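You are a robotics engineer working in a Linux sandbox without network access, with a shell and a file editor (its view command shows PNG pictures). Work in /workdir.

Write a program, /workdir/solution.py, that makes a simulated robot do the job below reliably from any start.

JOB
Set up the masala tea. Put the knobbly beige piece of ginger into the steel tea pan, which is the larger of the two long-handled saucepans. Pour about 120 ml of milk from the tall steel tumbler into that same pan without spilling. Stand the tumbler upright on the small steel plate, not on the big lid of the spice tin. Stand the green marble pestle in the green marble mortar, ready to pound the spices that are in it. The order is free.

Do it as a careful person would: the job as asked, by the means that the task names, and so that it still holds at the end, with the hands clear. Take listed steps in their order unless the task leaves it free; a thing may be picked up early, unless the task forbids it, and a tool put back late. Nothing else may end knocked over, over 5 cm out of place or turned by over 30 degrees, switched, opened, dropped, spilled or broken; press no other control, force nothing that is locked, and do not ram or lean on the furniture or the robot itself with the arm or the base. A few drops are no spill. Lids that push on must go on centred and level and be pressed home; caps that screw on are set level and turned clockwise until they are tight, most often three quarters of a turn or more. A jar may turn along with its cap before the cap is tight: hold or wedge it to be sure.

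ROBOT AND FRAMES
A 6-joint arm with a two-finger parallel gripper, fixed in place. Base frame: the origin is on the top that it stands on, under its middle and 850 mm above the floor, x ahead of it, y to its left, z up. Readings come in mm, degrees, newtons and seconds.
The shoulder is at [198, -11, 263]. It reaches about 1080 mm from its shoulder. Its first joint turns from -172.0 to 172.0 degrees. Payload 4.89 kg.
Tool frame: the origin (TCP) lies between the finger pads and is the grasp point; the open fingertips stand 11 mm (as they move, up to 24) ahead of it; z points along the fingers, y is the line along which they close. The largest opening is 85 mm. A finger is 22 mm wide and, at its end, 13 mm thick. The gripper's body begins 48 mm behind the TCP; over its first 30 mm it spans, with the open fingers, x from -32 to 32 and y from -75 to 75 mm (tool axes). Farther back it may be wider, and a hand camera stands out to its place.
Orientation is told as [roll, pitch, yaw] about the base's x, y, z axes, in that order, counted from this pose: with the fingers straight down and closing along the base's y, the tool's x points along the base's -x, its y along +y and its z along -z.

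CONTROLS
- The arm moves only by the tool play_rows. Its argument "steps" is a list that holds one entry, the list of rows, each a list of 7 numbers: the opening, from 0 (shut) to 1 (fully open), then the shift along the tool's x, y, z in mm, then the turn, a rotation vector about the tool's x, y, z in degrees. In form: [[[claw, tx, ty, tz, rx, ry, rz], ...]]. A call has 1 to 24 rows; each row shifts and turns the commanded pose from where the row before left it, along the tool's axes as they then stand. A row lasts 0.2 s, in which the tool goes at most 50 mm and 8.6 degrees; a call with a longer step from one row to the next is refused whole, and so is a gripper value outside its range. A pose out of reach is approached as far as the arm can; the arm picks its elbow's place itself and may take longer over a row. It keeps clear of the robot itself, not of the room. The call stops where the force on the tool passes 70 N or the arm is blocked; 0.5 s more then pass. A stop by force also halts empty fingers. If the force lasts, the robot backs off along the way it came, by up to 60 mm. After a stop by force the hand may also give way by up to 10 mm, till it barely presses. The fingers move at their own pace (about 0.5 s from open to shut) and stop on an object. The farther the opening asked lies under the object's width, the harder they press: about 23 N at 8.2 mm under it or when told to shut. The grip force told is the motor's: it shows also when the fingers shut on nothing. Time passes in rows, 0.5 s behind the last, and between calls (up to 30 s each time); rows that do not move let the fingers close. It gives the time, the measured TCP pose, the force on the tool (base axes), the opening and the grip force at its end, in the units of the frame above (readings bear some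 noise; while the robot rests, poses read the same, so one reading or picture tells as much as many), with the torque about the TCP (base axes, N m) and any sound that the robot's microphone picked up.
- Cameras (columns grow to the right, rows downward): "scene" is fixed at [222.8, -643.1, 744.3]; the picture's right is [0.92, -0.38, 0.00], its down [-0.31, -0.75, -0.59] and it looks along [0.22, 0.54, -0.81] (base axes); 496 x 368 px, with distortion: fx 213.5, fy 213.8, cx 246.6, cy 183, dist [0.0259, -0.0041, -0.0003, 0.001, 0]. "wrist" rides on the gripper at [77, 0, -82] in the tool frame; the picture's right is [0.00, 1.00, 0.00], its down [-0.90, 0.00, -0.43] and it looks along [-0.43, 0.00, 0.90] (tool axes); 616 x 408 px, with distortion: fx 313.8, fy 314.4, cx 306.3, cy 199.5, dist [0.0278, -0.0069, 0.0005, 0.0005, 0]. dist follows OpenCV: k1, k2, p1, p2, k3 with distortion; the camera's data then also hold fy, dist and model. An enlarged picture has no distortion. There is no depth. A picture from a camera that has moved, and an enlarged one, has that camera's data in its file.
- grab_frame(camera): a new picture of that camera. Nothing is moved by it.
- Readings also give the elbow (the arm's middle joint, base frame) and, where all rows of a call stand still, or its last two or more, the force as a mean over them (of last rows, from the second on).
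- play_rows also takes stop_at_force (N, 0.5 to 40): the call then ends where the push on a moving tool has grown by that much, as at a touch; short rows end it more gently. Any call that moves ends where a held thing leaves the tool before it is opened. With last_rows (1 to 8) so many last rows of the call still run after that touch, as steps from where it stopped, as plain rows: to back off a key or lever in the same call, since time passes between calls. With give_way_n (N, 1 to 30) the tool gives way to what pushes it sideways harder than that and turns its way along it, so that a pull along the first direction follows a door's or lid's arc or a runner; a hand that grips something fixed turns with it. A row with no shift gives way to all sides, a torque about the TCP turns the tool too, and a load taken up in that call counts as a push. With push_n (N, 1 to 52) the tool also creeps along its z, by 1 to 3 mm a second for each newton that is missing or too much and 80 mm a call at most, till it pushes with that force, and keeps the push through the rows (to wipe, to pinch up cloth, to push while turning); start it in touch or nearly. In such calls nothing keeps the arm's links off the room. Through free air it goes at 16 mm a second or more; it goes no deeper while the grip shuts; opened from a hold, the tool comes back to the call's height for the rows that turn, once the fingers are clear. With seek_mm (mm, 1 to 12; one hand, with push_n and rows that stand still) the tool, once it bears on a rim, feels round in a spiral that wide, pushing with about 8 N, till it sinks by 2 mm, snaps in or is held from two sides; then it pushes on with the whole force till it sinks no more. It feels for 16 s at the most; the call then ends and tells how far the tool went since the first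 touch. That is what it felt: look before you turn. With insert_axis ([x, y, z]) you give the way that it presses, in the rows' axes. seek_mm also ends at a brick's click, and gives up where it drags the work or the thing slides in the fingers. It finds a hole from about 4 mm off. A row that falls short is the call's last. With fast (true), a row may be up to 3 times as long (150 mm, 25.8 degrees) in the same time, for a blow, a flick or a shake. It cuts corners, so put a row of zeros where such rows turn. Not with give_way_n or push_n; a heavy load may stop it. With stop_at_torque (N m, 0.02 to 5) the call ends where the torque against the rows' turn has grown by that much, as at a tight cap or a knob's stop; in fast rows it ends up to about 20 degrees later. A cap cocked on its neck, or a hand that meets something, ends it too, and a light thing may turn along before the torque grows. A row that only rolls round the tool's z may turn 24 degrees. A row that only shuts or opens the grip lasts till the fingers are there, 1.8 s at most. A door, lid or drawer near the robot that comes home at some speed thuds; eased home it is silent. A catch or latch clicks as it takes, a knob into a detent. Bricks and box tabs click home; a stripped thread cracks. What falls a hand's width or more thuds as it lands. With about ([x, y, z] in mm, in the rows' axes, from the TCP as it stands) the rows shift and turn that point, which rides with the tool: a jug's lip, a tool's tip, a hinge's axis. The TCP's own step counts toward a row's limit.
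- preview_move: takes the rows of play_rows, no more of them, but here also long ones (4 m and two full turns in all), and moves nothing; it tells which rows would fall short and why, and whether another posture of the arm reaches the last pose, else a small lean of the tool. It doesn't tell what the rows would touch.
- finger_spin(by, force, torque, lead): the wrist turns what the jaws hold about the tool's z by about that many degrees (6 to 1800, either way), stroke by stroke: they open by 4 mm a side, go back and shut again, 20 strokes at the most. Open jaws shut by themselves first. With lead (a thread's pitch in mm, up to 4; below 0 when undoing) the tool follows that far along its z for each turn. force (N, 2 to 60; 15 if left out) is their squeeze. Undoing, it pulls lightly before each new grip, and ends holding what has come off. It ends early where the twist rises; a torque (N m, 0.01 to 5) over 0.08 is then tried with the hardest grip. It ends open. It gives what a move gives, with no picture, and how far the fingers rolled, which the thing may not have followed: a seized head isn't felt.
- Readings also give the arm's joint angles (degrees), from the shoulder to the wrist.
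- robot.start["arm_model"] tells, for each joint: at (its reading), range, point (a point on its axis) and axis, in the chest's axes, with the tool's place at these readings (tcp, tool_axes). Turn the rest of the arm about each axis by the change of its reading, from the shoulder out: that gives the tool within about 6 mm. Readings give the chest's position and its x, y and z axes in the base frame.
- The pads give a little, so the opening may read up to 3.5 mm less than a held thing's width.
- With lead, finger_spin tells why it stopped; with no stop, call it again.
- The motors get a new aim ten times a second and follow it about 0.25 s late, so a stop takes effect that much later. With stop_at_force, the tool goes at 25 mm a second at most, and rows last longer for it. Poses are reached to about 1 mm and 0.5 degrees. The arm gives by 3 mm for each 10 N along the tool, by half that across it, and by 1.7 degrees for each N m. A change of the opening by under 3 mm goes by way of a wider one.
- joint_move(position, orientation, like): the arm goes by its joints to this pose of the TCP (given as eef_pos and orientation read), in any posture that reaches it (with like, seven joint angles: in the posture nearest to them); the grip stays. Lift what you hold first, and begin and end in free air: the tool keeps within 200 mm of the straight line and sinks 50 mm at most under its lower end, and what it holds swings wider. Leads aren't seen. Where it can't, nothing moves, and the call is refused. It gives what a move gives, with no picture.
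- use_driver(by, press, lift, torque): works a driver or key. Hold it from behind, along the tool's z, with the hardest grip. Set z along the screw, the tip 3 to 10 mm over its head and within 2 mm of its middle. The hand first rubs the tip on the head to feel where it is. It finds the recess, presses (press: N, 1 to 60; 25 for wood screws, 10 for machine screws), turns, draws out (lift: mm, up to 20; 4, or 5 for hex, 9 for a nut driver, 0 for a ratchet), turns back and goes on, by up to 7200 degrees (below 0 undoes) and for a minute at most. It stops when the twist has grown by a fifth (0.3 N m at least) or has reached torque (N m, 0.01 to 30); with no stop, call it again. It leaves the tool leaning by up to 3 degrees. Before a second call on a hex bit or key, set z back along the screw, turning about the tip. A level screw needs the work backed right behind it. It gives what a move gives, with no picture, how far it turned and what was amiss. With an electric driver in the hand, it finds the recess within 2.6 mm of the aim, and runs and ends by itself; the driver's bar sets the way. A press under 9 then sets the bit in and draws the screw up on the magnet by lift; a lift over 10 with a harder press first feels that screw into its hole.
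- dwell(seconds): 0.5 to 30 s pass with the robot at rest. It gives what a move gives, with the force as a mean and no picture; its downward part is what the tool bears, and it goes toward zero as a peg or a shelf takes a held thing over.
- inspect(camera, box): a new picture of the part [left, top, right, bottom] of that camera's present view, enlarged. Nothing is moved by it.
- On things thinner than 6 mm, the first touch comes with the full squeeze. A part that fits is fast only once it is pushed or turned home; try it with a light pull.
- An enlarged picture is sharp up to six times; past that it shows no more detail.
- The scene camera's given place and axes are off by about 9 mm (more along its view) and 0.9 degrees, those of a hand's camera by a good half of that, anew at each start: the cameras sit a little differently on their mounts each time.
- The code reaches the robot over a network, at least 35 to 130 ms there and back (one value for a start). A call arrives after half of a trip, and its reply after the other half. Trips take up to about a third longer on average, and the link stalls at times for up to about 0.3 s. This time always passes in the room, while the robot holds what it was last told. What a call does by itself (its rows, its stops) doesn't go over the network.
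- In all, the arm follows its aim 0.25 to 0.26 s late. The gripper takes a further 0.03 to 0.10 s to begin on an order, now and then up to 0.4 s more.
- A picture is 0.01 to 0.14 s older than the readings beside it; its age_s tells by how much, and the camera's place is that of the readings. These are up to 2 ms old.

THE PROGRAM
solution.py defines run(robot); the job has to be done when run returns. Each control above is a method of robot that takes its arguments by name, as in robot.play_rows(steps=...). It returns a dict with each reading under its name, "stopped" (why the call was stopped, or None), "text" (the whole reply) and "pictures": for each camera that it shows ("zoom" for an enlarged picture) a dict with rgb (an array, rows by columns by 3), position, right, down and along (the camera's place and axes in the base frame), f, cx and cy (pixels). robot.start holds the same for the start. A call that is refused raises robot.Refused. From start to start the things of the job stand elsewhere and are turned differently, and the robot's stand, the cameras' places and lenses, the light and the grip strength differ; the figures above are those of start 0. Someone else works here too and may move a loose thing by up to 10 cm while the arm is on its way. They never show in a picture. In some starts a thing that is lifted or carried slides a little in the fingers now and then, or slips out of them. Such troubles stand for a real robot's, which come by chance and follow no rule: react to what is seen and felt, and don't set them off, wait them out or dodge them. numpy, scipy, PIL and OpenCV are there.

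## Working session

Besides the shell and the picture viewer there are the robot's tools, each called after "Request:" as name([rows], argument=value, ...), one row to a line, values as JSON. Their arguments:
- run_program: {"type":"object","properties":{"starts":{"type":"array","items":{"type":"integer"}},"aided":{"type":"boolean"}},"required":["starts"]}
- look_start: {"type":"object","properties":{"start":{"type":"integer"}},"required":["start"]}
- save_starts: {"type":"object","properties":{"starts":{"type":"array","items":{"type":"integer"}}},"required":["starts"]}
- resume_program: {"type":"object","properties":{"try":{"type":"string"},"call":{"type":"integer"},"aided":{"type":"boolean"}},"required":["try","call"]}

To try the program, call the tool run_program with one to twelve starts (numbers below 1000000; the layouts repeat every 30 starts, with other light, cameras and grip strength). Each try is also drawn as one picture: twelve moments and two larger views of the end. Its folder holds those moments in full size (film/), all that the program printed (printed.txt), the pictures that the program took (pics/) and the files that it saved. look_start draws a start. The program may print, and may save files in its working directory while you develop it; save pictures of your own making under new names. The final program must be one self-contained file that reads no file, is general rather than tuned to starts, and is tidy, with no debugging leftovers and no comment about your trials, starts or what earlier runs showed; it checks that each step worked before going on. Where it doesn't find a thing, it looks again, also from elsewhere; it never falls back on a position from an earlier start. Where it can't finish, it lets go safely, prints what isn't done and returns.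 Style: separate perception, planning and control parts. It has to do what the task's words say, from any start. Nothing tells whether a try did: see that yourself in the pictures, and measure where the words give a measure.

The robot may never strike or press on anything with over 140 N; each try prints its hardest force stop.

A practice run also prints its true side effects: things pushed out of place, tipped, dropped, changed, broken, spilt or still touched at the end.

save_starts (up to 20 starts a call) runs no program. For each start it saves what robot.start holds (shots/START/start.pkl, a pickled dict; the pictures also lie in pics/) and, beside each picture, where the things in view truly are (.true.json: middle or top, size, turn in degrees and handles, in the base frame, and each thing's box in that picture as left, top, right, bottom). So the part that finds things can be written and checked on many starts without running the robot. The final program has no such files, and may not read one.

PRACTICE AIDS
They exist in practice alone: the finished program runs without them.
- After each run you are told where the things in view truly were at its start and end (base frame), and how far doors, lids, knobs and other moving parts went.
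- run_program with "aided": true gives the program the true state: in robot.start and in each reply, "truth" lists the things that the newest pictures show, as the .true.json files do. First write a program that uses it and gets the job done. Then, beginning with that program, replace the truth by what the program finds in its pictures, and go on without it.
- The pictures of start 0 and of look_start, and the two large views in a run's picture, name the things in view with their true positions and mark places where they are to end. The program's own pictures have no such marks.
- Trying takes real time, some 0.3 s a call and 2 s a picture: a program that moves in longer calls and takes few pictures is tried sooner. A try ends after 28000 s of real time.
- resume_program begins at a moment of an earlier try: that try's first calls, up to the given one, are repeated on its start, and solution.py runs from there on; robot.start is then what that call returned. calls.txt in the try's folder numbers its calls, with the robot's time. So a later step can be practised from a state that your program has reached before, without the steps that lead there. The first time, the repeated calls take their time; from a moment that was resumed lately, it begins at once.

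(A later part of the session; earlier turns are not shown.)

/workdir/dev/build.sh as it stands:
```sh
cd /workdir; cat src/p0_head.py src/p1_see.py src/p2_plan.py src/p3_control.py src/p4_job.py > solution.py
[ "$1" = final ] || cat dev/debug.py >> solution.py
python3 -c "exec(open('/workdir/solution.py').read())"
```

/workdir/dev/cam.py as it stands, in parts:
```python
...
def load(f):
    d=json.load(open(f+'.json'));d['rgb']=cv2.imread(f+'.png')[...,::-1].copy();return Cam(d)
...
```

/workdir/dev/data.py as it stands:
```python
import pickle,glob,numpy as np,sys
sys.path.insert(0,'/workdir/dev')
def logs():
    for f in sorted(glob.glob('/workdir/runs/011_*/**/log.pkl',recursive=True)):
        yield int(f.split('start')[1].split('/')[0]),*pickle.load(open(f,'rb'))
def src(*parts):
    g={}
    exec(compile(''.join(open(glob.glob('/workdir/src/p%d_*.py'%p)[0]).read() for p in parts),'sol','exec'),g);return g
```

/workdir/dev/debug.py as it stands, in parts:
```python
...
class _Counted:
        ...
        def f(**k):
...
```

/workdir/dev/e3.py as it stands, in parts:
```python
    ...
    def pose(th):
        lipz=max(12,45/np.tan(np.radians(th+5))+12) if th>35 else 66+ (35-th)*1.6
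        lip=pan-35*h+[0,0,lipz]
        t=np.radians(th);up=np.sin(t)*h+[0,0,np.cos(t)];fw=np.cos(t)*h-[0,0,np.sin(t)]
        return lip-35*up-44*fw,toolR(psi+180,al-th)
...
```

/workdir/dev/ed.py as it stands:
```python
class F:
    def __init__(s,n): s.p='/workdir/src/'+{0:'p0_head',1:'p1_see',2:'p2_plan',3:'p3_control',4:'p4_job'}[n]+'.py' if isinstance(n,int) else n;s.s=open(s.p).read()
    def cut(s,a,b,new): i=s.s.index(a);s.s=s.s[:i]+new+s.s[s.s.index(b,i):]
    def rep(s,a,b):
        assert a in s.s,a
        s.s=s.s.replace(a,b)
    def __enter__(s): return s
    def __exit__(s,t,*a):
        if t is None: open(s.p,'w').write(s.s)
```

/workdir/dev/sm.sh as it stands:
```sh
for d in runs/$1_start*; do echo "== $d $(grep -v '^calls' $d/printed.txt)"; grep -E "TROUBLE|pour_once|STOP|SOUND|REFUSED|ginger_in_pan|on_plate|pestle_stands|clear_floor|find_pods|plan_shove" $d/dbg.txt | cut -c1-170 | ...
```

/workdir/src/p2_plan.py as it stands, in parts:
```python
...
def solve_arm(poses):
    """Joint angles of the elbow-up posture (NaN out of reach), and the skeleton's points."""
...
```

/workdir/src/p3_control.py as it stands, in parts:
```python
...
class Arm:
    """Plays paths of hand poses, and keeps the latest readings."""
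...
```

View /workdir/pics/m.png

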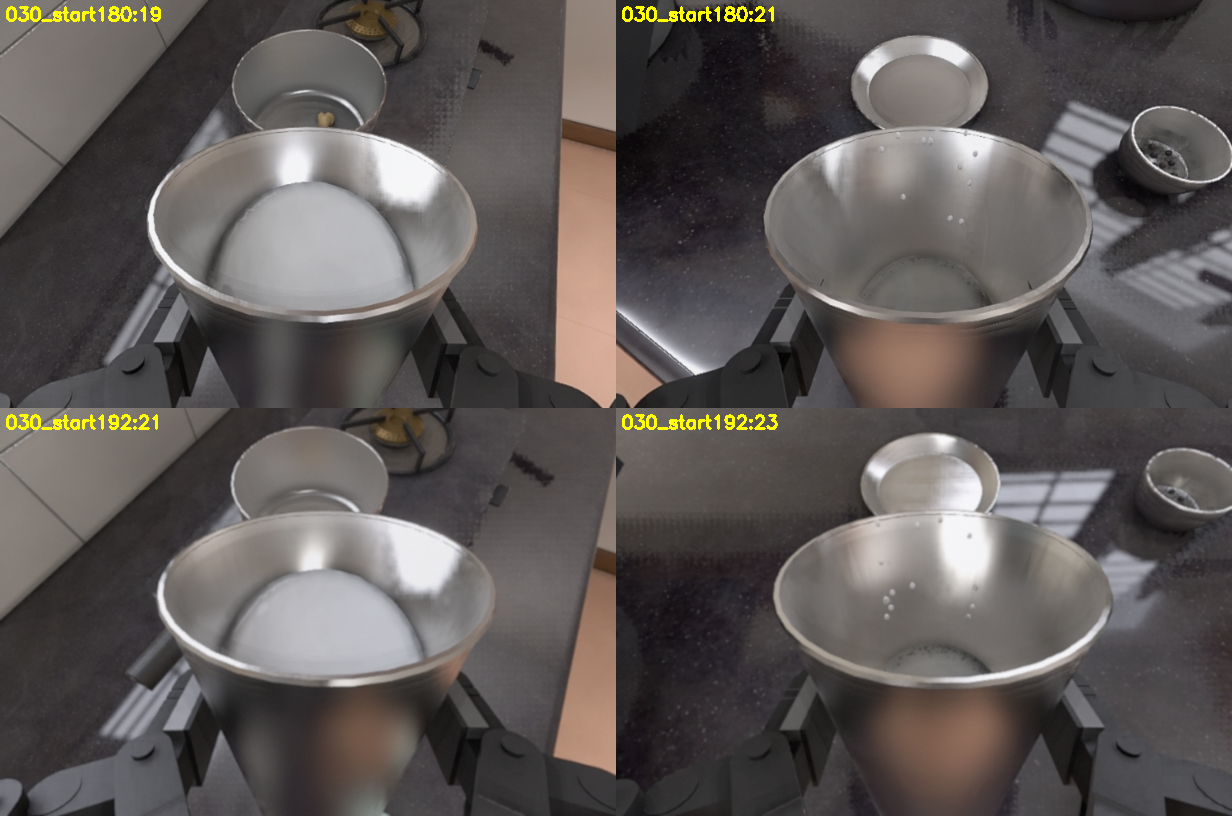

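```bash
cd /workdir/dev; cat > e43.py <<'EOF'
from ed import F
with F(2) as f:
    f.rep("STAND_BACK = 170.0 ","STAND_BACK = 195.0 ")
    f.rep("lift = 0.0 if hold is None else 22.0","lift = 0.0 if hold is None else 25.0")
EOF
python3 e43.py; cd ..; export OMP_NUM_THREADS=1 OPENBLAS_NUM_THREADS=1; python3 dev/t_plan.py 0 all | sed -E 's/\| (gin|rel)[^|]*//g' | cut -c1-260; sh dev/build.sh
```

```text
0  gin z25 y-157 p0 g66/59 e38 | tum z56 y36 p70 g8/37 e109 | pour z274 y-24 p-4 g24/41 e25 a-20 | plate z99 y72 p70 g35/34 e115 | pes z28 y156 p35 g59/49 e39 s25 | mor z156 y-102 p-55 g23/20 e44 3
1  SHOVE ginger p-30 d116 a-179 g54 | tum z56 y42 p80 g33/37 e98 | pour z274 y-24 p6 g20/35 e35 a9 | plate z82 y60 p80 g25/34 e114 | pes z27 y-17 p42 g72/39 e123 s25 | mor z166 y-168 p-48 g22/20 e117 3
2  gin z25 y121 p0 g71/59 e77 | tum z56 y108 p80 g61/38 e78 | pour z274 y-24 p6 g20/39 e35 a9 | plate z82 y60 p80 g19/34 e114 | pes z27 y55 p42 g20/39 e80 s25 | mor z166 y108 p-48 g22/20 e134 3
3  gin z26 y7 p8 g19/37 e38 | tum z56 y78 p80 g91/48 e88 | pour z274 y-24 p6 g20/74 e35 a9 | plate z82 y90 p80 g26/33 e112 | SHOVE pestle p21 d65 a-0 g3 | pes z28 y91 p28 g34/43 e34 s25 | mor z145 y-144 p-62 g24/20 e81 5
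4  gin z25 y108 p0 g43/59 e117 | tum z56 y120 p80 g136/35 e101 | pour z274 y24 p6 g17/84 e34 a18 | plate z82 y144 p80 g26/33 e115 | pes z27 y136 p42 g6/9 e43 s31 | mor z172 y48 p-48 g28/20 e41 3
5  SHOVE ginger p38 d116 a90 g27 | tum z56 y108 p80 g61/42 e80 | pour z274 y-24 p6 g20/26 e35 a9 | plate z82 y78 p80 g23/34 e94 | pes z27 y-26 p42 g47/39 e114 s25 | mor z166 y-126 p-48 g22/20 e73 4
6  gin z25 y-158 p0 g37/59 e105 | tum z56 y102 p80 g111/34 e105 | pour z274 y24 p6 g17/84 e34 a18 | plate z82 y90 p80 g26/34 e133 | pes z27 y136 p42 g6/9 e43 s31 | mor z172 y-168 p-48 g28/20 e121 3
7  gin z25 y-100 p0 g71/59 e74 | tum z56 y48 p80 g71/35 e92 | pour z274 y-24 p6 g20/74 e35 a9 | plate z82 y90 p80 g26/34 e107 | SHOVE pestle p21 d65 a-0 g3 | pes z28 y91 p28 g34/43 e34 s25 | mor z145 y-144 p-62 g24/20 e81 5
8  gin z25 y109 p0 g45/59 e71 | tum z56 y42 p80 g78/37 e94 | pour z274 y-24 p6 g20/70 e35 a9 | plate z82 y72 p80 g26/34 e110 | SHOVE pestle p21 d65 a-0 g3 | pes z28 y91 p28 g34/43 e34 s25 | mor z145 y-144 p-62 g24/20 e81 5
9  gin z25 y176 p0 g18/31 e111 | tum z56 y60 p80 g39/41 e89 | pour z274 y-12 p6 g17/46 e49 a18 | plate z82 y72 p80 g26/34 e117 | pes z28 y110 p35 g82/49 e37 s25 | mor z156 y-120 p-55 g23/20 e74 4
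10  gin z25 y-152 p0 g28/55 e66 | tum z56 y132 p80 g133/51 e90 | pour z274 y24 p6 g17/84 e34 a18 | plate z82 y144 p80 g26/34 e118 | pes z27 y136 p42 g6/9 e43 s31 | mor z172 y144 p-48 g28/20 e125 3
11  gin z25 y17 p0 g17/42 e111 | tum z56 y60 p80 g89/35 e78 | pour z274 y-24 p6 g20/59 e35 a9 | plate z82 y72 p80 g26/34 e114 | pes z27 y110 p42 g51/49 e34 s25 | mor z166 y132 p-48 g22/20 e126 3
12  SHOVE ginger p-38 d116 a-107 g12 | tum z56 y102 p80 g82/38 e116 | pour z274 y24 p6 g17/56 e34 a18 | plate z82 y120 p80 g26/34 e116 | pes z27 y-158 p42 g46/49 e40 s25 | mor z166 y-138 p-48 g22/20 e120 4
13  SHOVE ginger p-30 d116 a-90 g55 | tum z56 y48 p80 g29/35 e93 | pour z274 y-24 p6 g20/57 e35 a9 | plate z82 y72 p80 g26/34 e136 | pes z28 y28 p28 g12/34 e99 s25 | mor z145 y90 p-62 g24/20 e120 3
14  gin z25 y-45 p0 g80/59 e41 | tum z56 y90 p80 g65/36 e77 | pour z274 y-24 p6 g20/63 e35 a9 | plate z82 y72 p80 g26/33 e121 | pes z27 y91 p42 g6/9 e32 s31 | mor z172 y90 p-48 g28/20 e112 4
15  gin z25 y108 p0 g23/37 e100 | tum z56 y96 p80 g101/40 e68 | pour z274 y-24 p6 g20/74 e35 a9 | plate z82 y72 p80 g26/34 e107 | pes z27 y-106 p42 g17/35 e115 s25 | mor z166 y162 p-48 g22/20 e99 3
16  gin z25 y25 p0 g11/32 e114 | tum z56 y114 p80 g70/41 e79 | pour z274 y-24 p6 g20/32 e35 a9 | plate z82 y90 p80 g26/33 e88 | SHOVE pestle p21 d65 a-0 g3 | pes z28 y91 p28 g34/43 e34 s25 | mor z145 y-144 p-62 g24/20 e81 6
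17  gin z25 y-9 p0 g20/50 e74 | tum z56 y84 p80 g57/41 e79 | pour z274 y-24 p6 g20/59 e35 a9 | plate z82 y60 p80 g26/34 e113 | pes z27 y57 p42 g8/39 e55 s25 | mor z166 y-126 p-48 g22/20 e68 4
18  gin z25 y-20 p0 g61/59 e77 | tum z56 y66 p80 g60/44 e82 | pour z274 y-24 p6 g20/67 e35 a9 | plate z82 y60 p80 g26/33 e128 | pes z27 y91 p42 g6/9 e32 s31 | mor z172 y-150 p-48 g28/20 e94 4
19  gin z25 y-129 p0 g73/59 e60 | tum z56 y90 p80 g78/36 e74 | pour z274 y-24 p6 g20/70 e35 a9 | plate z82 y66 p80 g26/33 e107 | pes z27 y91 p42 g6/9 e32 s31 | mor z172 y156 p-48 g28/20 e130 3
20  gin z25 y-90 p0 g24/41 e81 | tum z56 y42 p80 g38/40 e103 | pour z274 y-12 p6 g17/67 e49 a18 | plate z82 y84 p80 g26/34 e112 | pes z27 y91 p42 g7/36 e36 s31 | mor z172 y-120 p-48 g28/20 e61 4
21  gin z27 y157 p-16 g15/21 e107 | tum z56 y60 p80 g5/27 e95 | pour z274 y-12 p6 g17/35 e49 a18 | plate z82 y60 p80 g26/34 e118 | pes z27 y91 p42 g7/32 e36 s31 | mor z172 y-156 p-48 g28/20 e113 4
22  gin z26 y-89 p8 g66/60 e39 | tum z56 y60 p80 g84/33 e70 | pour z274 y-24 p6 g20/74 e35 a9 | plate z82 y72 p80 g26/34 e113 | pes z27 y16 p42 g52/39 e119 s25 | mor z166 y138 p-48 g22/20 e105 4
23  gin z26 y-157 p-8 g17/36 e67 | tum z56 y90 p80 g45/40 e82 | pour z274 y-24 p6 g20/43 e35 a9 | plate z82 y60 p80 g26/33 e108 | pes z27 y-21 p42 g21/39 e134 s25 | mor z166 y84 p-48 g22/20 e114 3
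24  SHOVE ginger p-38 d116 a106 g12 | tum z56 y138 p80 g36/43 e82 | pour z274 y-24 p6 g20/58 e35 a9 | plate z82 y66 p80 g26/33 e114 | pes z28 y135 p28 g75/49 e42 s25 | mor z145 y-114 p-62 g24/20 e40 4
25  SHOVE ginger p-38 d116 a16 g15 | tum z56 y96 p80 g64/43 e78 | pour z274 y-24 p6 g20/41 e35 a9 | plate z82 y66 p80 g20/34 e109 | pes z27 y133 p42 g16/21 e46 s25 | mor z166 y132 p-48 g22/20 e116 4
26  gin z25 y-31 p0 g42/59 e48 | tum z56 y120 p80 g131/30 e90 | pour z274 y24 p6 g17/84 e34 a18 | plate z82 y156 p80 g26/24 e114 | pes z28 y-149 p35 g67/49 e36 s25 | mor z156 y156 p-55 g23/20 e126 3
27  gin z25 y98 p0 g40/56 e119 | tum z56 y72 p80 g55/33 e93 | pour z274 y-18 p6 g17/59 e49 a18 | plate z82 y72 p80 g26/34 e116 | pes z27 y21 p42 g19/38 e113 s25 | mor z166 y-114 p-48 g22/20 e51 3
28  gin z25 y112 p0 g35/59 e70 | tum z56 y54 p80 g43/34 e78 | pour z274 y-24 p6 g20/62 e35 a9 | plate z82 y72 p80 g26/34 e106 | pes z27 y-121 p42 g13/18 e94 s31 | mor z172 y78 p-48 g28/20 e113 10
29  gin z25 y-139 p0 g21/36 e114 | tum z56 y162 p80 g45/38 e86 | pour z274 y-24 p6 g20/51 e35 a9 | plate z82 y72 p80 g26/34 e113 | pes z27 y109 p42 g19/41 e42 s25 | mor z166 y72 p-48 g22/20 e112 3
```

Request:
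run_program(starts=[183,184,185,186,188,190,191,193,194,196,201,208])

```text
start 183: the program ran to its end; ended at 740 s after 256 calls; force stops 0; side effects: none; picture: runs/031_start183/film.png
truly, at the start (base frame, mm): ginger piece middle [637.0, -692.0, 7.0], turned 7.0 degrees; steel tea pan middle [772.0, -461.0, 176.0], turned 135.0 degrees; tall steel tumbler middle [322.0, -256.0, 53.0], turned 129.0 degrees; small steel plate middle [295.0, -90.0, 7.0], turned 60.0 degrees; marble pestle middle [562.0, -513.0, 15.0], turned -89.0 degrees; marble mortar middle [497.0, -493.0, 27.0], turned -45.0 degrees
truly, at the end (base frame, mm): steel tea pan middle [772.0, -461.0, 176.0], turned 135.0 degrees; tall steel tumbler middle [294.0, -95.0, 57.0], turned 159.0 degrees; small steel plate middle [295.0, -90.0, 7.0], turned 60.0 degrees; marble pestle middle [498.0, -499.0, 68.0], turned -23.0 degrees; marble mortar middle [497.0, -493.0, 27.0], turned -45.0 degrees; cardamom pod middle [501.0, -479.0, 20.0], turned -94.0 degrees; small steel cup middle [481.0, -276.0, 15.0], turned -45.0 degrees; left burner knob middle [692.0, -628.0, 56.0], turned to 0.0 degrees (shut 0.0, open 165.0)
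truly, parts that move: left burner knob turns from 0 (shut) to 165 (open) degrees: 0 at the start, 0 to 0 on the way, 0 at the end; right burner knob turns from 0 (shut) to 165 (open) degrees: 0 at the start, 0 to 0 on the way, 0 at the end
calls 256 pics 37 cpu 79 t 740.2

start 184: the program ran to its end; ended at 681 s after 247 calls; force stops 0; side effects: none; picture: runs/031_start184/film.png
truly, at the start (base frame, mm): ginger piece middle [598.0, -48.0, 7.0], turned 108.0 degrees; steel tea pan middle [872.0, 220.0, 176.0], turned 180.0 degrees; tall steel tumbler middle [366.0, 12.0, 53.0], turned -38.0 degrees; small steel plate middle [260.0, 202.0, 7.0], turned 100.0 degrees; marble pestle middle [760.0, 35.0, 15.0], turned -44.0 degrees; marble mortar middle [725.0, -111.0, 27.0], turned -83.0 degrees
truly, at the end (base frame, mm): steel tea pan middle [872.0, 220.0, 176.0], turned -180.0 degrees; tall steel tumbler middle [265.0, 197.0, 57.0], turned -1.0 degrees; small steel plate middle [260.0, 202.0, 7.0], turned 100.0 degrees; marble pestle middle [721.0, -115.0, 68.0], turned 106.0 degrees; marble mortar middle [725.0, -111.0, 27.0], turned -83.0 degrees; clove middle [719.0, -96.0, 20.0], turned 71.0 degrees; cardamom pod middle [728.0, -95.0, 20.0], turned 119.0 degrees; clove middle [712.0, -99.0, 20.0], turned 48.0 degrees; clove middle [699.0, -111.0, 24.0], turned 3.0 degrees; cardamom pod middle [736.0, -102.0, 20.0], turned -142.0 degrees; left burner knob middle [933.0, 45.0, 56.0], turned to 0.0 degrees (shut 0.0, open 165.0); small steel cup middle [535.0, 145.0, 15.0], turned 0.0 degrees; left pan support middle [951.0, 223.0, 103.0], turned -2.0 degrees
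truly, parts that move: left burner knob turns from 0 (shut) to 165 (open) degrees: 0 at the start, 0 to 0 on the way, 0 at the end; right burner knob turns from 0 (shut) to 165 (open) degrees: 0 at the start, 0 to 0 on the way, 0 at the end; right crockery cupboard door turns from 0 (shut) to 108 (open) degrees: 0 at the start, 0 to 0 on the way, 0 at the end
calls 247 pics 36 cpu 80 t 680.6

start 185: the program ran to its end; ended at 752 s after 265 calls; force stops 0; side effects: none; picture: runs/031_start185/film.png
truly, at the start (base frame, mm): ginger piece middle [680.0, -769.0, 7.0], turned 54.0 degrees; steel tea pan middle [772.0, -461.0, 176.0], turned 135.0 degrees; tall steel tumbler middle [180.0, -290.0, 53.0], turned -136.0 degrees; small steel plate middle [409.0, -185.0, 7.0], turned 135.0 degrees; marble pestle middle [440.0, -576.0, 15.0], turned 154.0 degrees; marble mortar middle [516.0, -458.0, 27.0], turned 40.0 degrees
truly, at the end (base frame, mm): steel tea pan middle [772.0, -461.0, 176.0], turned 135.0 degrees; tall steel tumbler middle [405.0, -188.0, 57.0], turned 164.0 degrees; small steel plate middle [409.0, -185.0, 7.0], turned 135.0 degrees; marble pestle middle [519.0, -459.0, 68.0], turned 10.0 degrees; marble mortar middle [516.0, -458.0, 27.0], turned 40.0 degrees; clove middle [505.0, -474.0, 20.0], turned -169.0 degrees; clove middle [501.0, -460.0, 19.0], turned -131.0 degrees; cardamom pod middle [497.0, -457.0, 21.0], turned -128.0 degrees; cardamom pod middle [505.0, -446.0, 20.0], turned -7.0 degrees; left burner knob middle [692.0, -628.0, 56.0], turned to 0.0 degrees (shut 0.0, open 165.0); small steel cup middle [481.0, -276.0, 15.0], turned -45.0 degrees; left pan support middle [830.0, -515.0, 103.0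], turned -47.0 degrees
truly, parts that move: left burner knob turns from 0 (shut) to 165 (open) degrees: 0 at the start, 0 to 0 on the way, 0 at the end; right burner knob turns from 0 (shut) to 165 (open) degrees: 0 at the start, 0 to 0 on the way, 0 at the end; left pantry cupboard door turns from 0 (shut) to 108 (open) degrees: 0 at the start, 0 to 0 on the way, 0 at the end
calls 265 pics 38 cpu 48 t 752.0

start 186: the program ran to its end; ended at 685 s after 242 calls; force stops 0; side effects: none; picture: runs/031_start186/film.png
truly, at the start (base frame, mm): ginger piece middle [663.0, 61.0, 7.0], turned 22.0 degrees; steel tea pan middle [872.0, 220.0, 176.0], turned 180.0 degrees; tall steel tumbler middle [350.0, -55.0, 53.0], turned 116.0 degrees; small steel plate middle [360.0, 122.0, 7.0], turned 138.0 degrees; marble pestle middle [760.0, 35.0, 15.0], turned -44.0 degrees; marble mortar middle [688.0, -99.0, 27.0], turned -59.0 degrees
truly, at the end (base frame, mm): steel tea pan middle [872.0, 220.0, 176.0], turned -180.0 degrees; tall steel tumbler middle [360.0, 120.0, 57.0], turned 105.0 degrees; small steel plate middle [360.0, 122.0, 7.0], turned 138.0 degrees; marble pestle middle [688.0, -101.0, 68.0], turned 135.0 degrees; marble mortar middle [688.0, -99.0, 27.0], turned -59.0 degrees; cardamom pod middle [694.0, -82.0, 21.0], turned -111.0 degrees; cardamom pod middle [681.0, -81.0, 21.0], turned 144.0 degrees; clove middle [676.0, -87.0, 20.0], turned 93.0 degrees; clove middle [706.0, -121.0, 24.0], turned 100.0 degrees; clove middle [668.0, -95.0, 21.0], turned 57.0 degrees; left burner knob middle [933.0, 45.0, 56.0], turned to 0.0 degrees (shut 0.0, open 165.0); small steel cup middle [535.0, 145.0, 15.0], turned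 0.0 degrees; left pan support middle [951.0, 223.0, 103.0], turned -2.0 degrees; gas stove middle [1094.0, 209.0, 56.0], turned -2.0 degrees
truly, parts that move: left burner knob turns from 0 (shut) to 165 (open) degrees: 0 at the start, 0 to 0 on the way, 0 at the end; right burner knob turns from 0 (shut) to 165 (open) degrees: 0 at the start, 0 to 0 on the way, 0 at the end
calls 242 pics 36 cpu 59 t 685.1

start 188: the program ran to its end; ended at 629 s after 234 calls; force stops 0; side effects: none; picture: runs/031_start188/film.png
truly, at the start (base frame, mm): ginger piece middle [476.0, -651.0, 7.0], turned -71.0 degrees; steel tea pan middle [772.0, -461.0, 176.0], turned 135.0 degrees; tall steel tumbler middle [357.0, -363.0, 53.0], turned 58.0 degrees; small steel plate middle [405.0, -118.0, 7.0], turned 138.0 degrees; marble pestle middle [562.0, -513.0, 15.0], turned -89.0 degrees; marble mortar middle [497.0, -493.0, 27.0], turned -45.0 degrees
truly, at the end (base frame, mm): steel tea pan middle [772.0, -461.0, 176.0], turned 135.0 degrees; tall steel tumbler middle [403.0, -122.0, 57.0], turned 87.0 degrees; small steel plate middle [405.0, -118.0, 7.0], turned 138.0 degrees; marble pestle middle [494.0, -500.0, 68.0], turned 139.0 degrees; marble mortar middle [496.0, -493.0, 27.0], turned -45.0 degrees; small steel cup middle [481.0, -276.0, 15.0], turned -45.0 degrees; left burner knob middle [692.0, -628.0, 56.0], turned to 0.0 degrees (shut 0.0, open 165.0)
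truly, parts that move: left burner knob turns from 0 (shut) to 165 (open) degrees: 0 at the start, 0 to 0 on the way, 0 at the end; right burner knob turns from 0 (shut) to 165 (open) degrees: 0 at the start, 0 to 0 on the way, 0 at the end; left pantry cupboard door turns from 0 (shut) to 108 (open) degrees: 0 at the start, 0 to 0 on the way, 0 at the end
calls 234 pics 36 cpu 48 t 628.6

start 190: the program crashed; ended at 7 s after 6 calls; force stops 0; side effects: pressed on wally+ with the arm or base; picture: runs/031_start190/film.png
truly, at the start (base frame, mm): ginger piece middle [850.0, -45.0, 7.0], turned -152.0 degrees; steel tea pan middle [872.0, 220.0, 176.0], turned 180.0 degrees; tall steel tumbler middle [344.0, -70.0, 53.0], turned 113.0 degrees; small steel plate middle [239.0, 234.0, 7.0], turned 107.0 degrees; marble pestle middle [760.0, 35.0, 15.0], turned -44.0 degrees; marble mortar middle [640.0, -7.0, 27.0], turned -171.0 degrees
truly, at the end (base frame, mm): ginger piece middle [850.0, -45.0, 7.0], turned -152.0 degrees; steel tea pan middle [872.0, 220.0, 176.0], turned 180.0 degrees; tall steel tumbler middle [344.0, -70.0, 53.0], turned 113.0 degrees; small steel plate middle [239.0, 234.0, 7.0], turned 107.0 degrees; marble pestle middle [760.0, 35.0, 15.0], turned -44.0 degrees; marble mortar middle [640.0, -7.0, 27.0], turned -171.0 degrees; cumin jar middle [11.0, 439.0, 730.0], turned 11.0 degrees; lid middle [11.0, 439.0, 775.0], turned 11.0 degrees; black tea tin middle [-102.0, 461.0, 737.0], turned 4.0 degrees
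 try: r=f(*a,**k)
           ~^^^^^^^^
  File "solution.py", line 1472, in survey
    views = self.find_worktop() if kitchen.counter is None else []
            ~~~~~~~~~~~~~~~~~^^
  File "solution.py", line 1462, in find_worktop
    views += [self.look(target, 600, direction + side) for side in (180, 90)]
              ~~~~~~~~~^^^^^^^^^^^^^^^^^^^^^^^^^^^^^^^
  File "solution.py", line 1452, in look
    self.go(rank(self.room(), options, hand_shape(self.arm.width, self.hold)))
    ~~~~~~~^^^^^^^^^^^^^^^^^^^^^^^^^^^^^^^^^^^^^^^^^^^^^^^^^^^^^^^^^^^^^^^^^^^
  File "solution.py", line 1869, in g
    try: r=f(*a,**k)
           ~^^^^^^^^
  File "solution.py", line 1411, in go
    raise Trouble("the arm was stopped on its way")
<run_path>.Trouble: the arm was stopped on its way

During handling of the above exception, another exception occurred:

Traceback (most recent call last):
  File "solution.py", line 1920, in run
    try: _run(_Counted(robot))
         ~~~~^^^^^^^^^^^^^^^^^
  File "solution.py", line 1849, in run
    trouble = cook.attempt(step)
  File "solution.py", line 1836, in attempt
    self.recover()
    ~~~~~~~~~~~~^^
  File "solution.py", line 1635, in recover
    self.arm.line(path[0], stop_at_force=10.0)
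    ~~~~~~~~~~~~~^^^^^^^^^^^^^^^^^^^^^^^^^^^^^
  File "solution.py", line 1330, in line
    return self.follow(straight(self.pose, pose), step, angle, **options)
           ~~~~~~~~~~~^^^^^^^^^^^^^^^^^^^^^^^^^^^^^^^^^^^^^^^^^^^^^^^^^^^
  File "solution.py", line 1327, in follow
    return all(self.play(part, **options) for part in np.split(poses, calls))
  File "solution.py", line 1327, in <genexpr>
    return all(self.play(part, **options) for part in np.split(poses, calls))
               ~~~~~~~~~^^^^^^^^^^^^^^^^^
  File "solution.py", line 1291, in play
    self.reading = self.robot.play_rows(steps=[rows], **options)
                   ~~~~~~~~~~~~~~~~~~~~^^^^^^^^^^^^^^^^^^^^^^^^^
  File "solution.py", line 1907, in f
    try: o=getattr(s.r,n)(**k)
           ~~~~~~~~~~~~~~^^^^^
Refused: row 1 steps farther than a row can; nothing moved

start 191: the program ran to its end; ended at 186 s after 56 calls; force stops 0; side effects: none; picture: runs/031_start191/film.png
truly, at the start (base frame, mm): ginger piece middle [360.0, -491.0, 7.0], turned -73.0 degrees; steel tea pan middle [772.0, -461.0, 176.0], turned 135.0 degrees; tall steel tumbler middle [269.0, -370.0, 53.0], turned 71.0 degrees; small steel plate middle [361.0, -116.0, 7.0], turned 3.0 degrees; marble pestle middle [426.0, -571.0, 15.0], turned -70.0 degrees; marble mortar middle [453.0, -459.0, 27.0], turned -45.0 degrees
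truly, at the end (base frame, mm): ginger piece middle [360.0, -491.0, 7.0], turned -73.0 degrees; steel tea pan middle [772.0, -461.0, 176.0], turned 135.0 degrees; tall steel tumbler middle [269.0, -370.0, 53.0], turned 71.0 degrees; small steel plate middle [361.0, -116.0, 7.0], turned 3.0 degrees; marble pestle middle [426.0, -571.0, 15.0], turned -70.0 degrees; marble mortar middle [453.0, -459.0, 27.0], turned -45.0 degrees
Not done: putting the ginger into the pan, as there is no clear way.
Not done: pouring the milk, as there is no clear way.
Not done: standing the tumbler on the plate, as there is no clear way.
Not done: standing the pestle in the mortar, as there is no clear way.
calls 56 pics 0 cpu 155 t 186.0

start 193: the program ran to its end; ended at 637 s after 225 calls; force stops 0; side effects: none; picture: runs/031_start193/film.png
truly, at the start (base frame, mm): ginger piece middle [612.0, -773.0, 7.0], turned -144.0 degrees; steel tea pan middle [772.0, -461.0, 176.0], turned 135.0 degrees; tall steel tumbler middle [340.0, -340.0, 53.0], turned 106.0 degrees; small steel plate middle [344.0, 21.0, 7.0], turned 177.0 degrees; marble pestle middle [515.0, -486.0, 15.0], turned -152.0 degrees; marble mortar middle [379.0, -530.0, 27.0], turned 40.0 degrees
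truly, at the end (base frame, mm): steel tea pan middle [772.0, -461.0, 176.0], turned 135.0 degrees; tall steel tumbler middle [343.0, 20.0, 57.0], turned 130.0 degrees; small steel plate middle [344.0, 21.0, 7.0], turned 177.0 degrees; marble pestle middle [385.0, -530.0, 68.0], turned -122.0 degrees; marble mortar middle [379.0, -530.0, 27.0], turned 40.0 degrees; clove middle [394.0, -554.0, 25.0], turned 122.0 degrees; clove middle [376.0, -551.0, 21.0], turned 173.0 degrees; clove middle [369.0, -547.0, 20.0], turned -175.0 degrees; left burner knob middle [692.0, -628.0, 56.0], turned to 0.0 degrees (shut 0.0, open 165.0); peppercorn middle [483.0, -279.0, 6.0], turned -45.0 degrees; small steel cup middle [481.0, -276.0, 15.0], turned -45.0 degrees; peppercorn middle [477.0, -278.0, 6.0], turned 29.0 degrees; peppercorn middle [473.0, -276.0, 6.0], turned 64.0 degrees; peppercorn middle [482.0, -270.0, 6.0], turned -16.0 degrees; peppercorn middle [475.0, -264.0, 6.0], turned 113.0 degrees
truly, parts that move: left burner knob turns from 0 (shut) to 165 (open) degrees: 0 at the start, 0 to 0 on the way, 0 at the end; right burner knob turns from 0 (shut) to 165 (open) degrees: 0 at the start, 0 to 0 on the way, 0 at the end; left pantry cupboard door turns from 0 (shut) to 108 (open) degrees: 0 at the start, 0 to 0 on the way, 0 at the end
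calls 225 pics 36 cpu 55 t 637.1

start 194: the program ran to its end; ended at 657 s after 249 calls; force stops 0; side effects: none; picture: runs/031_start194/film.png
truly, at the start (base frame, mm): ginger piece middle [545.0, -724.0, 7.0], turned -45.0 degrees; steel tea pan middle [772.0, -461.0, 176.0], turned 135.0 degrees; tall steel tumbler middle [238.0, -301.0, 53.0], turned -97.0 degrees; small steel plate middle [362.0, -69.0, 7.0], turned 117.0 degrees; marble pestle middle [562.0, -513.0, 15.0], turned -89.0 degrees; marble mortar middle [411.0, -563.0, 27.0], turned 74.0 degrees
truly, at the end (base frame, mm): steel tea pan middle [772.0, -461.0, 176.0], turned 135.0 degrees; tall steel tumbler middle [358.0, -70.0, 57.0], turned -116.0 degrees; small steel plate middle [362.0, -69.0, 7.0], turned 117.0 degrees; marble pestle middle [408.0, -557.0, 68.0], turned 67.0 degrees; marble mortar middle [411.0, -563.0, 27.0], turned 74.0 degrees; cardamom pod middle [389.0, -552.0, 22.0], turned 49.0 degrees; cardamom pod middle [397.0, -576.0, 21.0], turned -89.0 degrees; clove middle [403.0, -576.0, 19.0], turned -106.0 degrees; clove middle [399.0, -541.0, 22.0], turned -146.0 degrees; clove middle [412.0, -582.0, 20.0], turned -126.0 degrees; small steel cup middle [481.0, -276.0, 15.0], turned -45.0 degrees; peppercorn middle [482.0, -270.0, 6.0], turned -16.0 degrees; peppercorn middle [485.0, -263.0, 6.0], turned -41.0 degrees; left burner knob middle [692.0, -628.0, 56.0], turned to 0.0 degrees (shut 0.0, open 165.0)
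truly, parts that move: left burner knob turns from 0 (shut) to 165 (open) degrees: 0 at the start, 0 to 0 on the way, 0 at the end; right burner knob turns from 0 (shut) to 165 (open) degrees: 0 at the start, 0 to 0 on the way, 0 at the end; left pantry cupboard door turns from 0 (shut) to 108 (open) degrees: 0 at the start, 0 to 0 on the way, 0 at the end
calls 249 pics 36 cpu 44 t 656.6

start 196: the program ran to its end; ended at 186 s after 56 calls; force stops 0; side effects: none; picture: runs/031_start196/film.png
truly, at the start (base frame, mm): ginger piece middle [397.0, -444.0, 7.0], turned 25.0 degrees; steel tea pan middle [772.0, -461.0, 176.0], turned 135.0 degrees; tall steel tumbler middle [185.0, -295.0, 53.0], turned -105.0 degrees; small steel plate middle [378.0, -191.0, 7.0], turned -88.0 degrees; marble pestle middle [562.0, -513.0, 15.0], turned -89.0 degrees; marble mortar middle [497.0, -493.0, 27.0], turned -45.0 degrees
truly, at the end (base frame, mm): ginger piece middle [397.0, -444.0, 7.0], turned 25.0 degrees; steel tea pan middle [772.0, -461.0, 176.0], turned 135.0 degrees; tall steel tumbler middle [185.0, -295.0, 53.0], turned -105.0 degrees; small steel plate middle [378.0, -191.0, 7.0], turned -88.0 degrees; marble pestle middle [562.0, -513.0, 15.0], turned -89.0 degrees; marble mortar middle [497.0, -493.0, 27.0], turned -45.0 degrees
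Not done: putting the ginger into the pan, as there is no clear way.
Not done: pouring the milk, as there is no clear way.
Not done: standing the tumbler on the plate, as there is no clear way.
Not done: standing the pestle in the mortar, as there is no clear way.
calls 56 pics 0 cpu 156 t 186.3

start 201: the program ran to its end; ended at 1607 s after 569 calls; force stops 0; side effects: ginger piece on the floor; picture: runs/031_start201/film.png
truly, at the start (base frame, mm): ginger piece middle [604.0, -386.0, 7.0], turned -98.0 degrees; steel tea pan middle [737.0, -425.0, 176.0], turned 135.0 degrees; tall steel tumbler middle [270.0, -289.0, 53.0], turned 37.0 degrees; small steel plate middle [351.0, -148.0, 7.0], turned -171.0 degrees; marble pestle middle [527.0, -478.0, 15.0], turned -89.0 degrees; marble mortar middle [345.0, -424.0, 27.0], turned -167.0 degrees; coriander cup middle [599.0, 61.0, 23.0], turned -45.0 degrees; fennel cup middle [616.0, -3.0, 23.0], turned -45.0 degrees; black pepper cup middle [552.0, 14.0, 23.0], turned -45.0 degrees; cinnamon cup middle [534.0, 79.0, 23.0], turned -45.0 degrees; round spice tin middle [552.0, 14.0, 29.0], turned -45.0 degrees; cloves cup middle [569.0, -50.0, 23.0], turned -45.0 degrees
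truly, at the end (base frame, mm): steel tea pan middle [737.0, -425.0, 176.0], turned 135.0 degrees; tall steel tumbler middle [350.0, -146.0, 57.0], turned 45.0 degrees; small steel plate middle [351.0, -148.0, 7.0], turned -171.0 degrees; marble pestle middle [339.0, -417.0, 68.0], turned -156.0 degrees; marble mortar middle [345.0, -424.0, 27.0], turned -167.0 degrees; cardamom pod middle [363.0, -428.0, 20.0], turned 44.0 degrees; cardamom pod middle [346.0, -438.0, 20.0], turned 150.0 degrees; clove middle [355.0, -427.0, 19.0], turned 33.0 degrees; clove middle [359.0, -419.0, 19.0], turned -19.0 degrees; clove middle [329.0, -438.0, 21.0], turned 3.0 degrees; clove middle [320.0, -420.0, 22.0], turned -94.0 degrees; rice grain middle [513.0, -358.0, 1.0], turned 171.0 degrees; small steel cup middle [446.0, -240.0, 15.0], turned -45.0 degrees; peppercorn middle [448.0, -244.0, 6.0], turned -45.0 degrees; peppercorn middle [455.0, -244.0, 6.0], turned -143.0 degrees; peppercorn middle [437.0, -241.0, 6.0], turned 64.0 degrees
truly, parts that move: left burner knob turns from 0 (shut) to 165 (open) degrees: 0 at the start, 0 to 0 on the way, 0 at the end; right burner knob turns from 0 (shut) to 165 (open) degrees: 0 at the start, 0 to 0 on the way, 0 at the end
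Not done: putting the ginger into the pan, as the ginger is not seen.
calls 569 pics 93 cpu 87 t 1607.1

start 208: the program ran to its end; ended at 189 s after 56 calls; force stops 0; side effects: none; picture: runs/031_start208/film.png
truly, at the start (base frame, mm): ginger piece middle [496.0, -644.0, 7.0], turned 112.0 degrees; steel tea pan middle [772.0, -461.0, 176.0], turned 135.0 degrees; tall steel tumbler middle [303.0, -387.0, 53.0], turned 158.0 degrees; small steel plate middle [351.0, -170.0, 7.0], turned 53.0 degrees; marble pestle middle [565.0, -438.0, 15.0], turned 59.0 degrees; marble mortar middle [399.0, -546.0, 27.0], turned -11.0 degrees
truly, at the end (base frame, mm): ginger piece middle [496.0, -644.0, 7.0], turned 112.0 degrees; steel tea pan middle [772.0, -461.0, 176.0], turned 135.0 degrees; tall steel tumbler middle [303.0, -387.0, 53.0], turned 158.0 degrees; small steel plate middle [351.0, -170.0, 7.0], turned 53.0 degrees; marble pestle middle [565.0, -438.0, 15.0], turned 59.0 degrees; marble mortar middle [399.0, -546.0, 27.0], turned -11.0 degrees
Not done: putting the ginger into the pan, as there is no clear way.
Not done: pouring the milk, as there is no clear way.
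Not done: standing the tumbler on the plate, as there is no clear way.
Not done: standing the pestle in the mortar, as there is no clear way.
calls 56 pics 0 cpu 155 t 189.3
```

```bash
cd /workdir; export OMP_NUM_THREADS=1; sh dev/sm.sh 031 | cut -c1-900; cat > dev/t_st.py <<'EOF'
import sys,pickle;sys.path.insert(0,'/workdir/dev')
from data import *
globals().update(src(0,1,2,3))
np.set_printoptions(precision=0,suppress=True,linewidth=200)
class R: pass
for i in range(30):
    r=R();r.start=pickle.load(open(f'/workdir/shots/{i}/start.pkl','rb'));a=Arm(r)
    print(i,a.pose,r.start['orientation'],np.array(r.start['joint angles']),solve_arm(a.pose[None])[0][0])
EOF
python3 dev/t_st.py
```

```text
== runs/031_start183 
ginger_in_pan True|pour_once extra 0.0 poured 117 left 86|tumbler_on_plate True|find_pods 84|plan_shove pestle 4 [ 564.7 -558.    28.4   91.1   28. ] [ 565.9 -623.    28.4   91.1   28. ]|plan_shove pestle 4 [ 564.7 -558.    28.4   91.1   28. ] [ 565.9 -623.    28.4   91.1   28. ]|clear_floor yaw 90 17.33|pestle_stands True|
== runs/031_start184 
ginger_in_pan True|pour_once extra 0.0 poured 123 left 78|tumbler_on_plate True|find_pods 43|clear_floor yaw 222 17.18|pestle_stands True|
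== runs/031_start185 
plan_shove ginger 4 [ 700.5 -782.7   28.3  323.9   38. ] [ 606.7 -714.4   28.3  323.9   38. ]|plan_shove ginger 4 [ 700.5 -782.7   28.3  323.9   38. ] [ 606.7 -714.4   28.3  323.9   38. ]|ginger_in_pan True|pour_once extra 0.0 poured 117 left 83|tumbler_on_plate True|find_pods 171|clear_floor yaw 168 22.14|clear_floor yaw 168 17.18|pestle_stands True|
== runs/031_start186 
ginger_in_pan True|pour_once extra 0.0 poured 122 left 78|tumbler_on_plate True|find_pods 75|clear_floor yaw 258 19.90|clear_floor yaw 258 17.40|pestle_stands True|
== runs/031_start188 
ginger_in_pan True|pour_once extra 0.0 poured 128 left 71|tumbler_on_plate True|find_pods 87|clear_floor yaw 246 17.22|pestle_stands True|
== runs/031_start190 Traceback (most recent call last):
  File "solution.py", line 1831, in attempt
    self.survey(aside)
    ~~~~~~~~~~~^^^^^^^
  File "solution.py", line 1869, in g
    try: r=f(*a,**k)
           ~^^^^^^^^
  File "solution.py", line 1472, in survey
    views = self.find_worktop() if kitchen.counter is None else []
            ~~~~~~~~~~~~~~~~~^^
  File "solution.py", line 1462, in find_worktop
    views += [self.look(target, 600, direction + side) for side in (180, 90)]
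              ~~~~~~~~~^^^^^^^^^^^^^^^^^^^^^^^^^^^^^^^
  File "solution.py", line 1452, in look
    self.go(rank(self.room(), options, hand_shape(self.arm.width, self.hold)))
    ~~~~~~~^^^^^^^^^^^^^^^^^^^^^^^^^^^^^^^^^^^^^^^^^^^^^^^^^^^^^^^^^^^^^^^^^^^
  File "solution.py", line 1869, in g
    try: r=f(*a,**k)
           ~^^^^^^^^
  File "solution.py", line 1411, in go
    raise Trouble("the arm was stopped on its way")
<run_path>.Trouble: the arm was stopped on its way

During handling of the above exception, another exception occurred:

Traceback (most recent call last):
  File "solution.py", line 1920, in run
    try: _run(_Counted(robot))
         ~~~~^^^^^^^^^^^^^^^^^
  File "solution.py", line 1849, in run
    trouble = cook.attempt(step)
  File "solution.py", line 1836, in attempt
    self.recover()
    ~~~~~~~~~~~~^^
  File "solution.py", line 1635, in recover
    self.arm.line(path[0], stop_at_force=10.0)
    ~~~~~~~~~~~~~^^^^^^^^^^^^^^^^^^^^^^^^^^^^^
  File "solution.py", line 1330, in line
    return self.follow(straight(self.pose, pose), step, angle, **options)
           ~~~~~~~~~~~^^^^^^^^^^^^^^^^^^^^^^^^^^^^^^^^^^^^^^^^^^^^^^^^^^^
  File "solution.py", line 1327, in follow
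    return all(self.play(part, **options) for part in np.split(poses, calls))
  File "solution.py", line 1327, in <genexpr>
    return all(self.play(part, **options) for part in np.split(poses, calls))
               ~~~~~~~~~^^^^^^^^^^^^^^^^^
  File "solution.py", line 1291, in play
    self.reading = self.robot.play_rows(steps=[rows], **options)
                   ~~~~~~~~~~~~~~~~~~~~^^^^^^^^^^^^^^^^^^^^^^^^^
  File "solution.py", line 1907, in f
    try: o=getattr(s.r,n)(**k)
           ~~~~~~~~~~~~~~^^^^^
Refused: row 1 steps farther than a row can; nothing moved
STOP t: 3.7|TROUBLE in go the arm was stopped on its way [290.6 355.5 536.7 226.9  41. ] 85.3 stopped in row 14: the arm was blocked (hand on something outside); the commanded po|REFUSED play_rows row 1 steps farther than a row can; nothing moved|
== runs/031_start191 Not done: putting the ginger into the pan, as there is no clear way.
Not done: pouring the milk, as there is no clear way.
Not done: standing the tumbler on the plate, as there is no clear way.
Not done: standing the pestle in the mortar, as there is no clear way.
TROUBLE in go there is no clear way [  83.9 -466.5  529.9  180.     0. ] 85.2 None|TROUBLE in go there is no clear way [  83.8 -466.6  529.9  180.     0. ] 85.2 None|TROUBLE in go there is no clear way [  83.8 -466.6  529.9  180.     0. ] 85.2 None|TROUBLE in go there is no clear way [  83.8 -466.6  529.9  180.     0. ] 85.2 None|TROUBLE in go there is no clear way [  83.8 -466.6  529.9  180.     0. ] 85.2 None|TROUBLE in go there is no clear way [  83.8 -466.5  529.9  180.     0. ] 85.2 None|TROUBLE in go there is no clear way [  83.8 -466.6  529.9  180.     0. ] 85.2 None|TROUBLE in go there is no clear way [  83.8 -466.6  529.9  180.     0. ] 85.2 None|TROUBLE in go there is no clear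 way [  83.8 -466.6  529.9  180.     0. ] 85.2 None|TROUBLE in go there is no clear way [  83.8 -466.6  529.9  180.     0. ] 85.2 None|TROUBLE in go there is no clear way [  83.8 -466.6  529.9  180.     0.
== runs/031_start193 
ginger_in_pan True|pour_once extra 0.0 poured 123 left 74|tumbler_on_plate True|find_pods 174|clear_floor yaw 348 17.29|pestle_stands True|
== runs/031_start194 
ginger_in_pan True|pour_once extra 0.0 poured 121 left 81|tumbler_on_plate True|find_pods -152|clear_floor yaw 210 20.25|clear_floor yaw 210 17.20|pestle_stands True|
== runs/031_start196 Not done: putting the ginger into the pan, as there is no clear way.
Not done: pouring the milk, as there is no clear way.
Not done: standing the tumbler on the plate, as there is no clear way.
Not done: standing the pestle in the mortar, as there is no clear way.
TROUBLE in go there is no clear way [  80.  -488.8  463.8  180.     0. ] 85.1 None|TROUBLE in go there is no clear way [  79.8 -488.8  463.8  180.     0. ] 85.1 None|TROUBLE in go there is no clear way [  79.8 -488.8  463.8  180.     0. ] 85.1 None|TROUBLE in go there is no clear way [  79.8 -488.8  463.8  180.     0. ] 85.1 None|TROUBLE in go there is no clear way [  79.8 -488.8  463.8  180.     0. ] 85.1 None|TROUBLE in go there is no clear way [  79.8 -488.8  463.8  180.     0. ] 85.1 None|TROUBLE in go there is no clear way [  79.8 -488.8  463.8  180.     0. ] 85.1 None|TROUBLE in go there is no clear way [  79.8 -488.8  463.8  180.     0. ] 85.1 None|TROUBLE in go there is no clear way [  79.8 -488.8  463.8  180.     0. ] 85.1 None|TROUBLE in go there is no clear way [  79.8 -488.8  463.8  180.     0. ] 85.1 None|TROUBLE in go there is no clear way [  79.8 -488.8  463.8  180.     0.
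== runs/031_start201 Not done: putting the ginger into the pan, as the ginger is not seen.
STOP t: 95.0|SOUND xes: [[1.0, 0.0, 0.0], [0.0, 1.0, 0.0], [0.0, 0.0, 1.0]]|SOUND , 92.8, 30.4]|TROUBLE in check_grip the ginger is not in the hand [ 641.8 -402.3  268.6  104.9   -5.4] 0.1 stopped in row 17: the held thing left the tool; the commanded pose is n|ginger_in_pan False|TROUBLE in locate the ginger is not seen [ 764.  -497.9  341.7   31.    25.4] 85.3 stopped in row 17: the held thing left the tool; the commanded pose is now the mea|ginger_in_pan False|TROUBLE in locate the ginger is not seen [ 759.8 -475.2  342.3   -9.6   25.5] 85.3 stopped in row 17: the held thing left the tool; the commanded pose is now the me|ginger_in_pan False|TROUBLE in locate the ginger is not seen [ 762.4 -495.8  342.6   30.5   25.4] 85.3 stopped in row 17: the held thing left the tool; the commanded pose is now the me|ginger_in_pan False|TROUBLE in locate the ginger is not seen [ 758.2 -480.9  343.3
== runs/031_start208 Not done: putting the ginger into the pan, as there is no clear way.
Not done: pouring the milk, as there is no clear way.
Not done: standing the tumbler on the plate, as there is no clear way.
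Not done: standing the pestle in the mortar, as there is no clear way.
TROUBLE in go there is no clear way [  58.3 -470.5  540.3  180.     0. ] 85.2 None|TROUBLE in go there is no clear way [  58.1 -470.5  540.3  180.     0. ] 85.2 None|TROUBLE in go there is no clear way [  58.1 -470.5  540.3  180.     0. ] 85.2 None|TROUBLE in go there is no clear way [  58.1 -470.5  540.3  180.     0. ] 85.2 None|TROUBLE in go there is no clear way [  58.1 -470.5  540.3  180.     0. ] 85.2 None|TROUBLE in go there is no clear way [  58.1 -470.5  540.3  180.     0. ] 85.2 None|TROUBLE in go there is no clear way [  58.1 -470.5  540.3  180.     0. ] 85.2 None|TROUBLE in go there is no clear way [  58.1 -470.5  540.4  180.     0. ] 85.2 None|TROUBLE in go there is no clear way [  58.1 -470.5  540.3  180.     0. ] 85.2 None|TROUBLE in go there is no clear way [  58.1 -470.5  540.3  180.     0. ] 85.2 None|TROUBLE in go there is no clear way [  58.1 -470.5  540.3  180.     0.
0 [ 161. -408.  439.  180.    0.] [0.0, 0.0, 0.0] [-95. -13.   0. 102.  90.  90. -95.] [-95. -13. 102.  90.  90. -95.]
1 [560. -31. 496. 180.   0.] [0.0, 0.0, 0.0] [-19.  -1.   0.  84.  83.  90. -19.] [-19.  -1.  83.  83.  90. -19.]
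2 [560.  32. 442. 180.   0.] [0.0, 0.0, 0.0] [-12.  -1.   0.  92.  91.  90. -12.] [-12.  -1.  92.  91.  90. -12.]
3 [ 191. -482.  503.  180.    0.] [0.0, 0.0, 0.0] [-90.  -1.   0.  83.  82.  90. -90.] [-90.  -1.  83.  82.  90. -90.]
4 [ 582. -188.  441.  180.    0.] [0.0, 0.0, 0.0] [-34.   6.   0.  84.  90.  90. -34.] [-34.   6.  84.  90.  90. -34.]
5 [519. -72. 517. 180.   0.] [0.0, 0.0, 0.0] [-26.  -5.   0.  85.  79.  90. -26.] [-26.  -5.  85.  79.  90. -26.]
6 [403. 352. 507. 180.   0.] [0.0, 0.0, 0.0] [30. -2.  0. 83. 81. 90. 30.] [30. -2. 83. 81. 90. 30.]
7 [558. -56. 514. 180.   0.] [0.0, 0.0, 0.0] [-22.  -0.   0.  80.  80.  90. -22.] [-22.  -0.  80.  80.  90. -22.]
8 [559.  49. 517. 180.   0.] [0.0, 0.0, 0.0] [-10.  -0.   0.  80.  80.  90. -10.] [-10.  -0.  80.  80.  90. -10.]
9 [479. -24. 470. 180.   0.] [0.0, 0.0, 0.0] [-22. -13.   0.  98.  85.  90. -22.] [-22. -13.  97.  85.  90. -22.]
10 [512. 136. 450. 180.   0.] [0.0, 0.0, 0.0] [ 0. -5.  0. 94. 89. 90.  0.] [ 0. -5. 94. 89. 90.  0.]
11 [ 395. -268.  450.  180.    0.] [0.0, 0.0, 0.0] [-57. -12.   0. 100.  88.  90. -57.] [-57. -11. 100.  88.  90. -57.]
12 [496. 129. 443. 180.   0.] [0.0, 0.0, 0.0] [-1. -8.  0. 98. 90. 90. -1.] [-1. -8. 98. 90. 90. -1.]
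13 [ 499. -131.  542.  180.    0.] [0.0, 0.0, 0.0] [-34.  -6.   0.  81.  76.  90. -34.] [-34.  -6.  81.  76.  90. -34.]
14 [ 330. -378.  545.  180.    0.] [0.0, 0.0, 0.0] [-71.  -5.   0.  80.  75.  90. -71.] [-71.  -5.  80.  75.  90. -71.]
15 [ 431. -223.  449.  180.    0.] [-0.1, 0.2, 0.0] [-49. -11.   0.  99.  88.  90. -49.] [-49. -11.  99.  88.  90. -49.]
16 [ 148. -461.  512.  180.    0.] [0.0, 0.0, 0.0] [-96.  -5.   0.  85.  80.  90. -96.] [-96.  -5.  85.  80.  90. -96.]
17 [ 364. -242.  510.  180.    0.] [0.0, 0.0, 0.0] [-59. -16.   0.  94.  78.  90. -59.] [-59. -16.  94.  78.  90. -59.]
18 [560.  -1. 502. 180.   0.] [0.0, 0.0, 0.0] [-16.  -1.   0.  82.  82.  90. -16.] [-16.  -1.  83.  82.  90. -16.]
19 [ 424. -147.  507.  180.    0.] [0.0, 0.0, 0.1] [-42. -16.   0.  94.  79.  90. -42.] [-42. -16.  94.  79.  90. -42.]
20 [ 270. -434.  536.  180.    0.] [0.0, 0.0, 0.0] [-80.  -2.   0.  79.  77.  90. -80.] [-80.  -2.  79.  77.  90. -80.]
21 [ 525. -193.  470.  180.    0.] [0.0, 0.0, 0.1] [-38.  -1.   0.  87.  86.  90. -38.] [-38.  -1.  87.  87.  90. -38.]
22 [445.  29. 462. 180.   0.] [0.0, 0.0, 0.1] [-16. -18.   0. 102.  85.  90. -16.] [-16. -18. 102.  85.  90. -16.]
23 [ 370. -420.  481.  180.    0.] [0.0, 0.0, 0.0] [-68.   2.   0.  83.  85.  90. -68.] [-68.   2.  83.  85.  90. -68.]
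24 [ 220. -473.  498.  180.    0.] [0.0, 0.0, 0.0] [-87.  -1.   0.  84.  82.  90. -87.] [-87.  -1.  83.  82.  90. -87.]
25 [492.  12. 457. 180.   0.] [0.0, 0.0, 0.1] [-16. -11.   0.  98.  87.  90. -17.] [-16. -11.  98.  87.  90. -17.]
26 [346. 300. 497. 180.   0.] [0.0, 0.0, 0.0] [ 28. -13.   0.  94.  81.  90.  28.] [ 28. -13.  94.  81.  90.  28.]
27 [ 135. -544.  458.  180.    0.] [0.0, 0.0, 0.0] [-96.   6.   0.  82.  88.  90. -96.] [-96.   6.  83.  88.  90. -96.]
28 [ 175. -435.  541.  180.    0.] [0.0, 0.0, 0.0] [-92.  -7.   0.  82.  76.  90. -93.] [-92.  -7.  82.  75.  90. -92.]
29 [ 163. -414.  447.  180.    0.] [0.0, 0.0, 0.0] [-94. -12.   0. 100.  89.  90. -94.] [-94. -12. 100.  89.  90. -94.]
```

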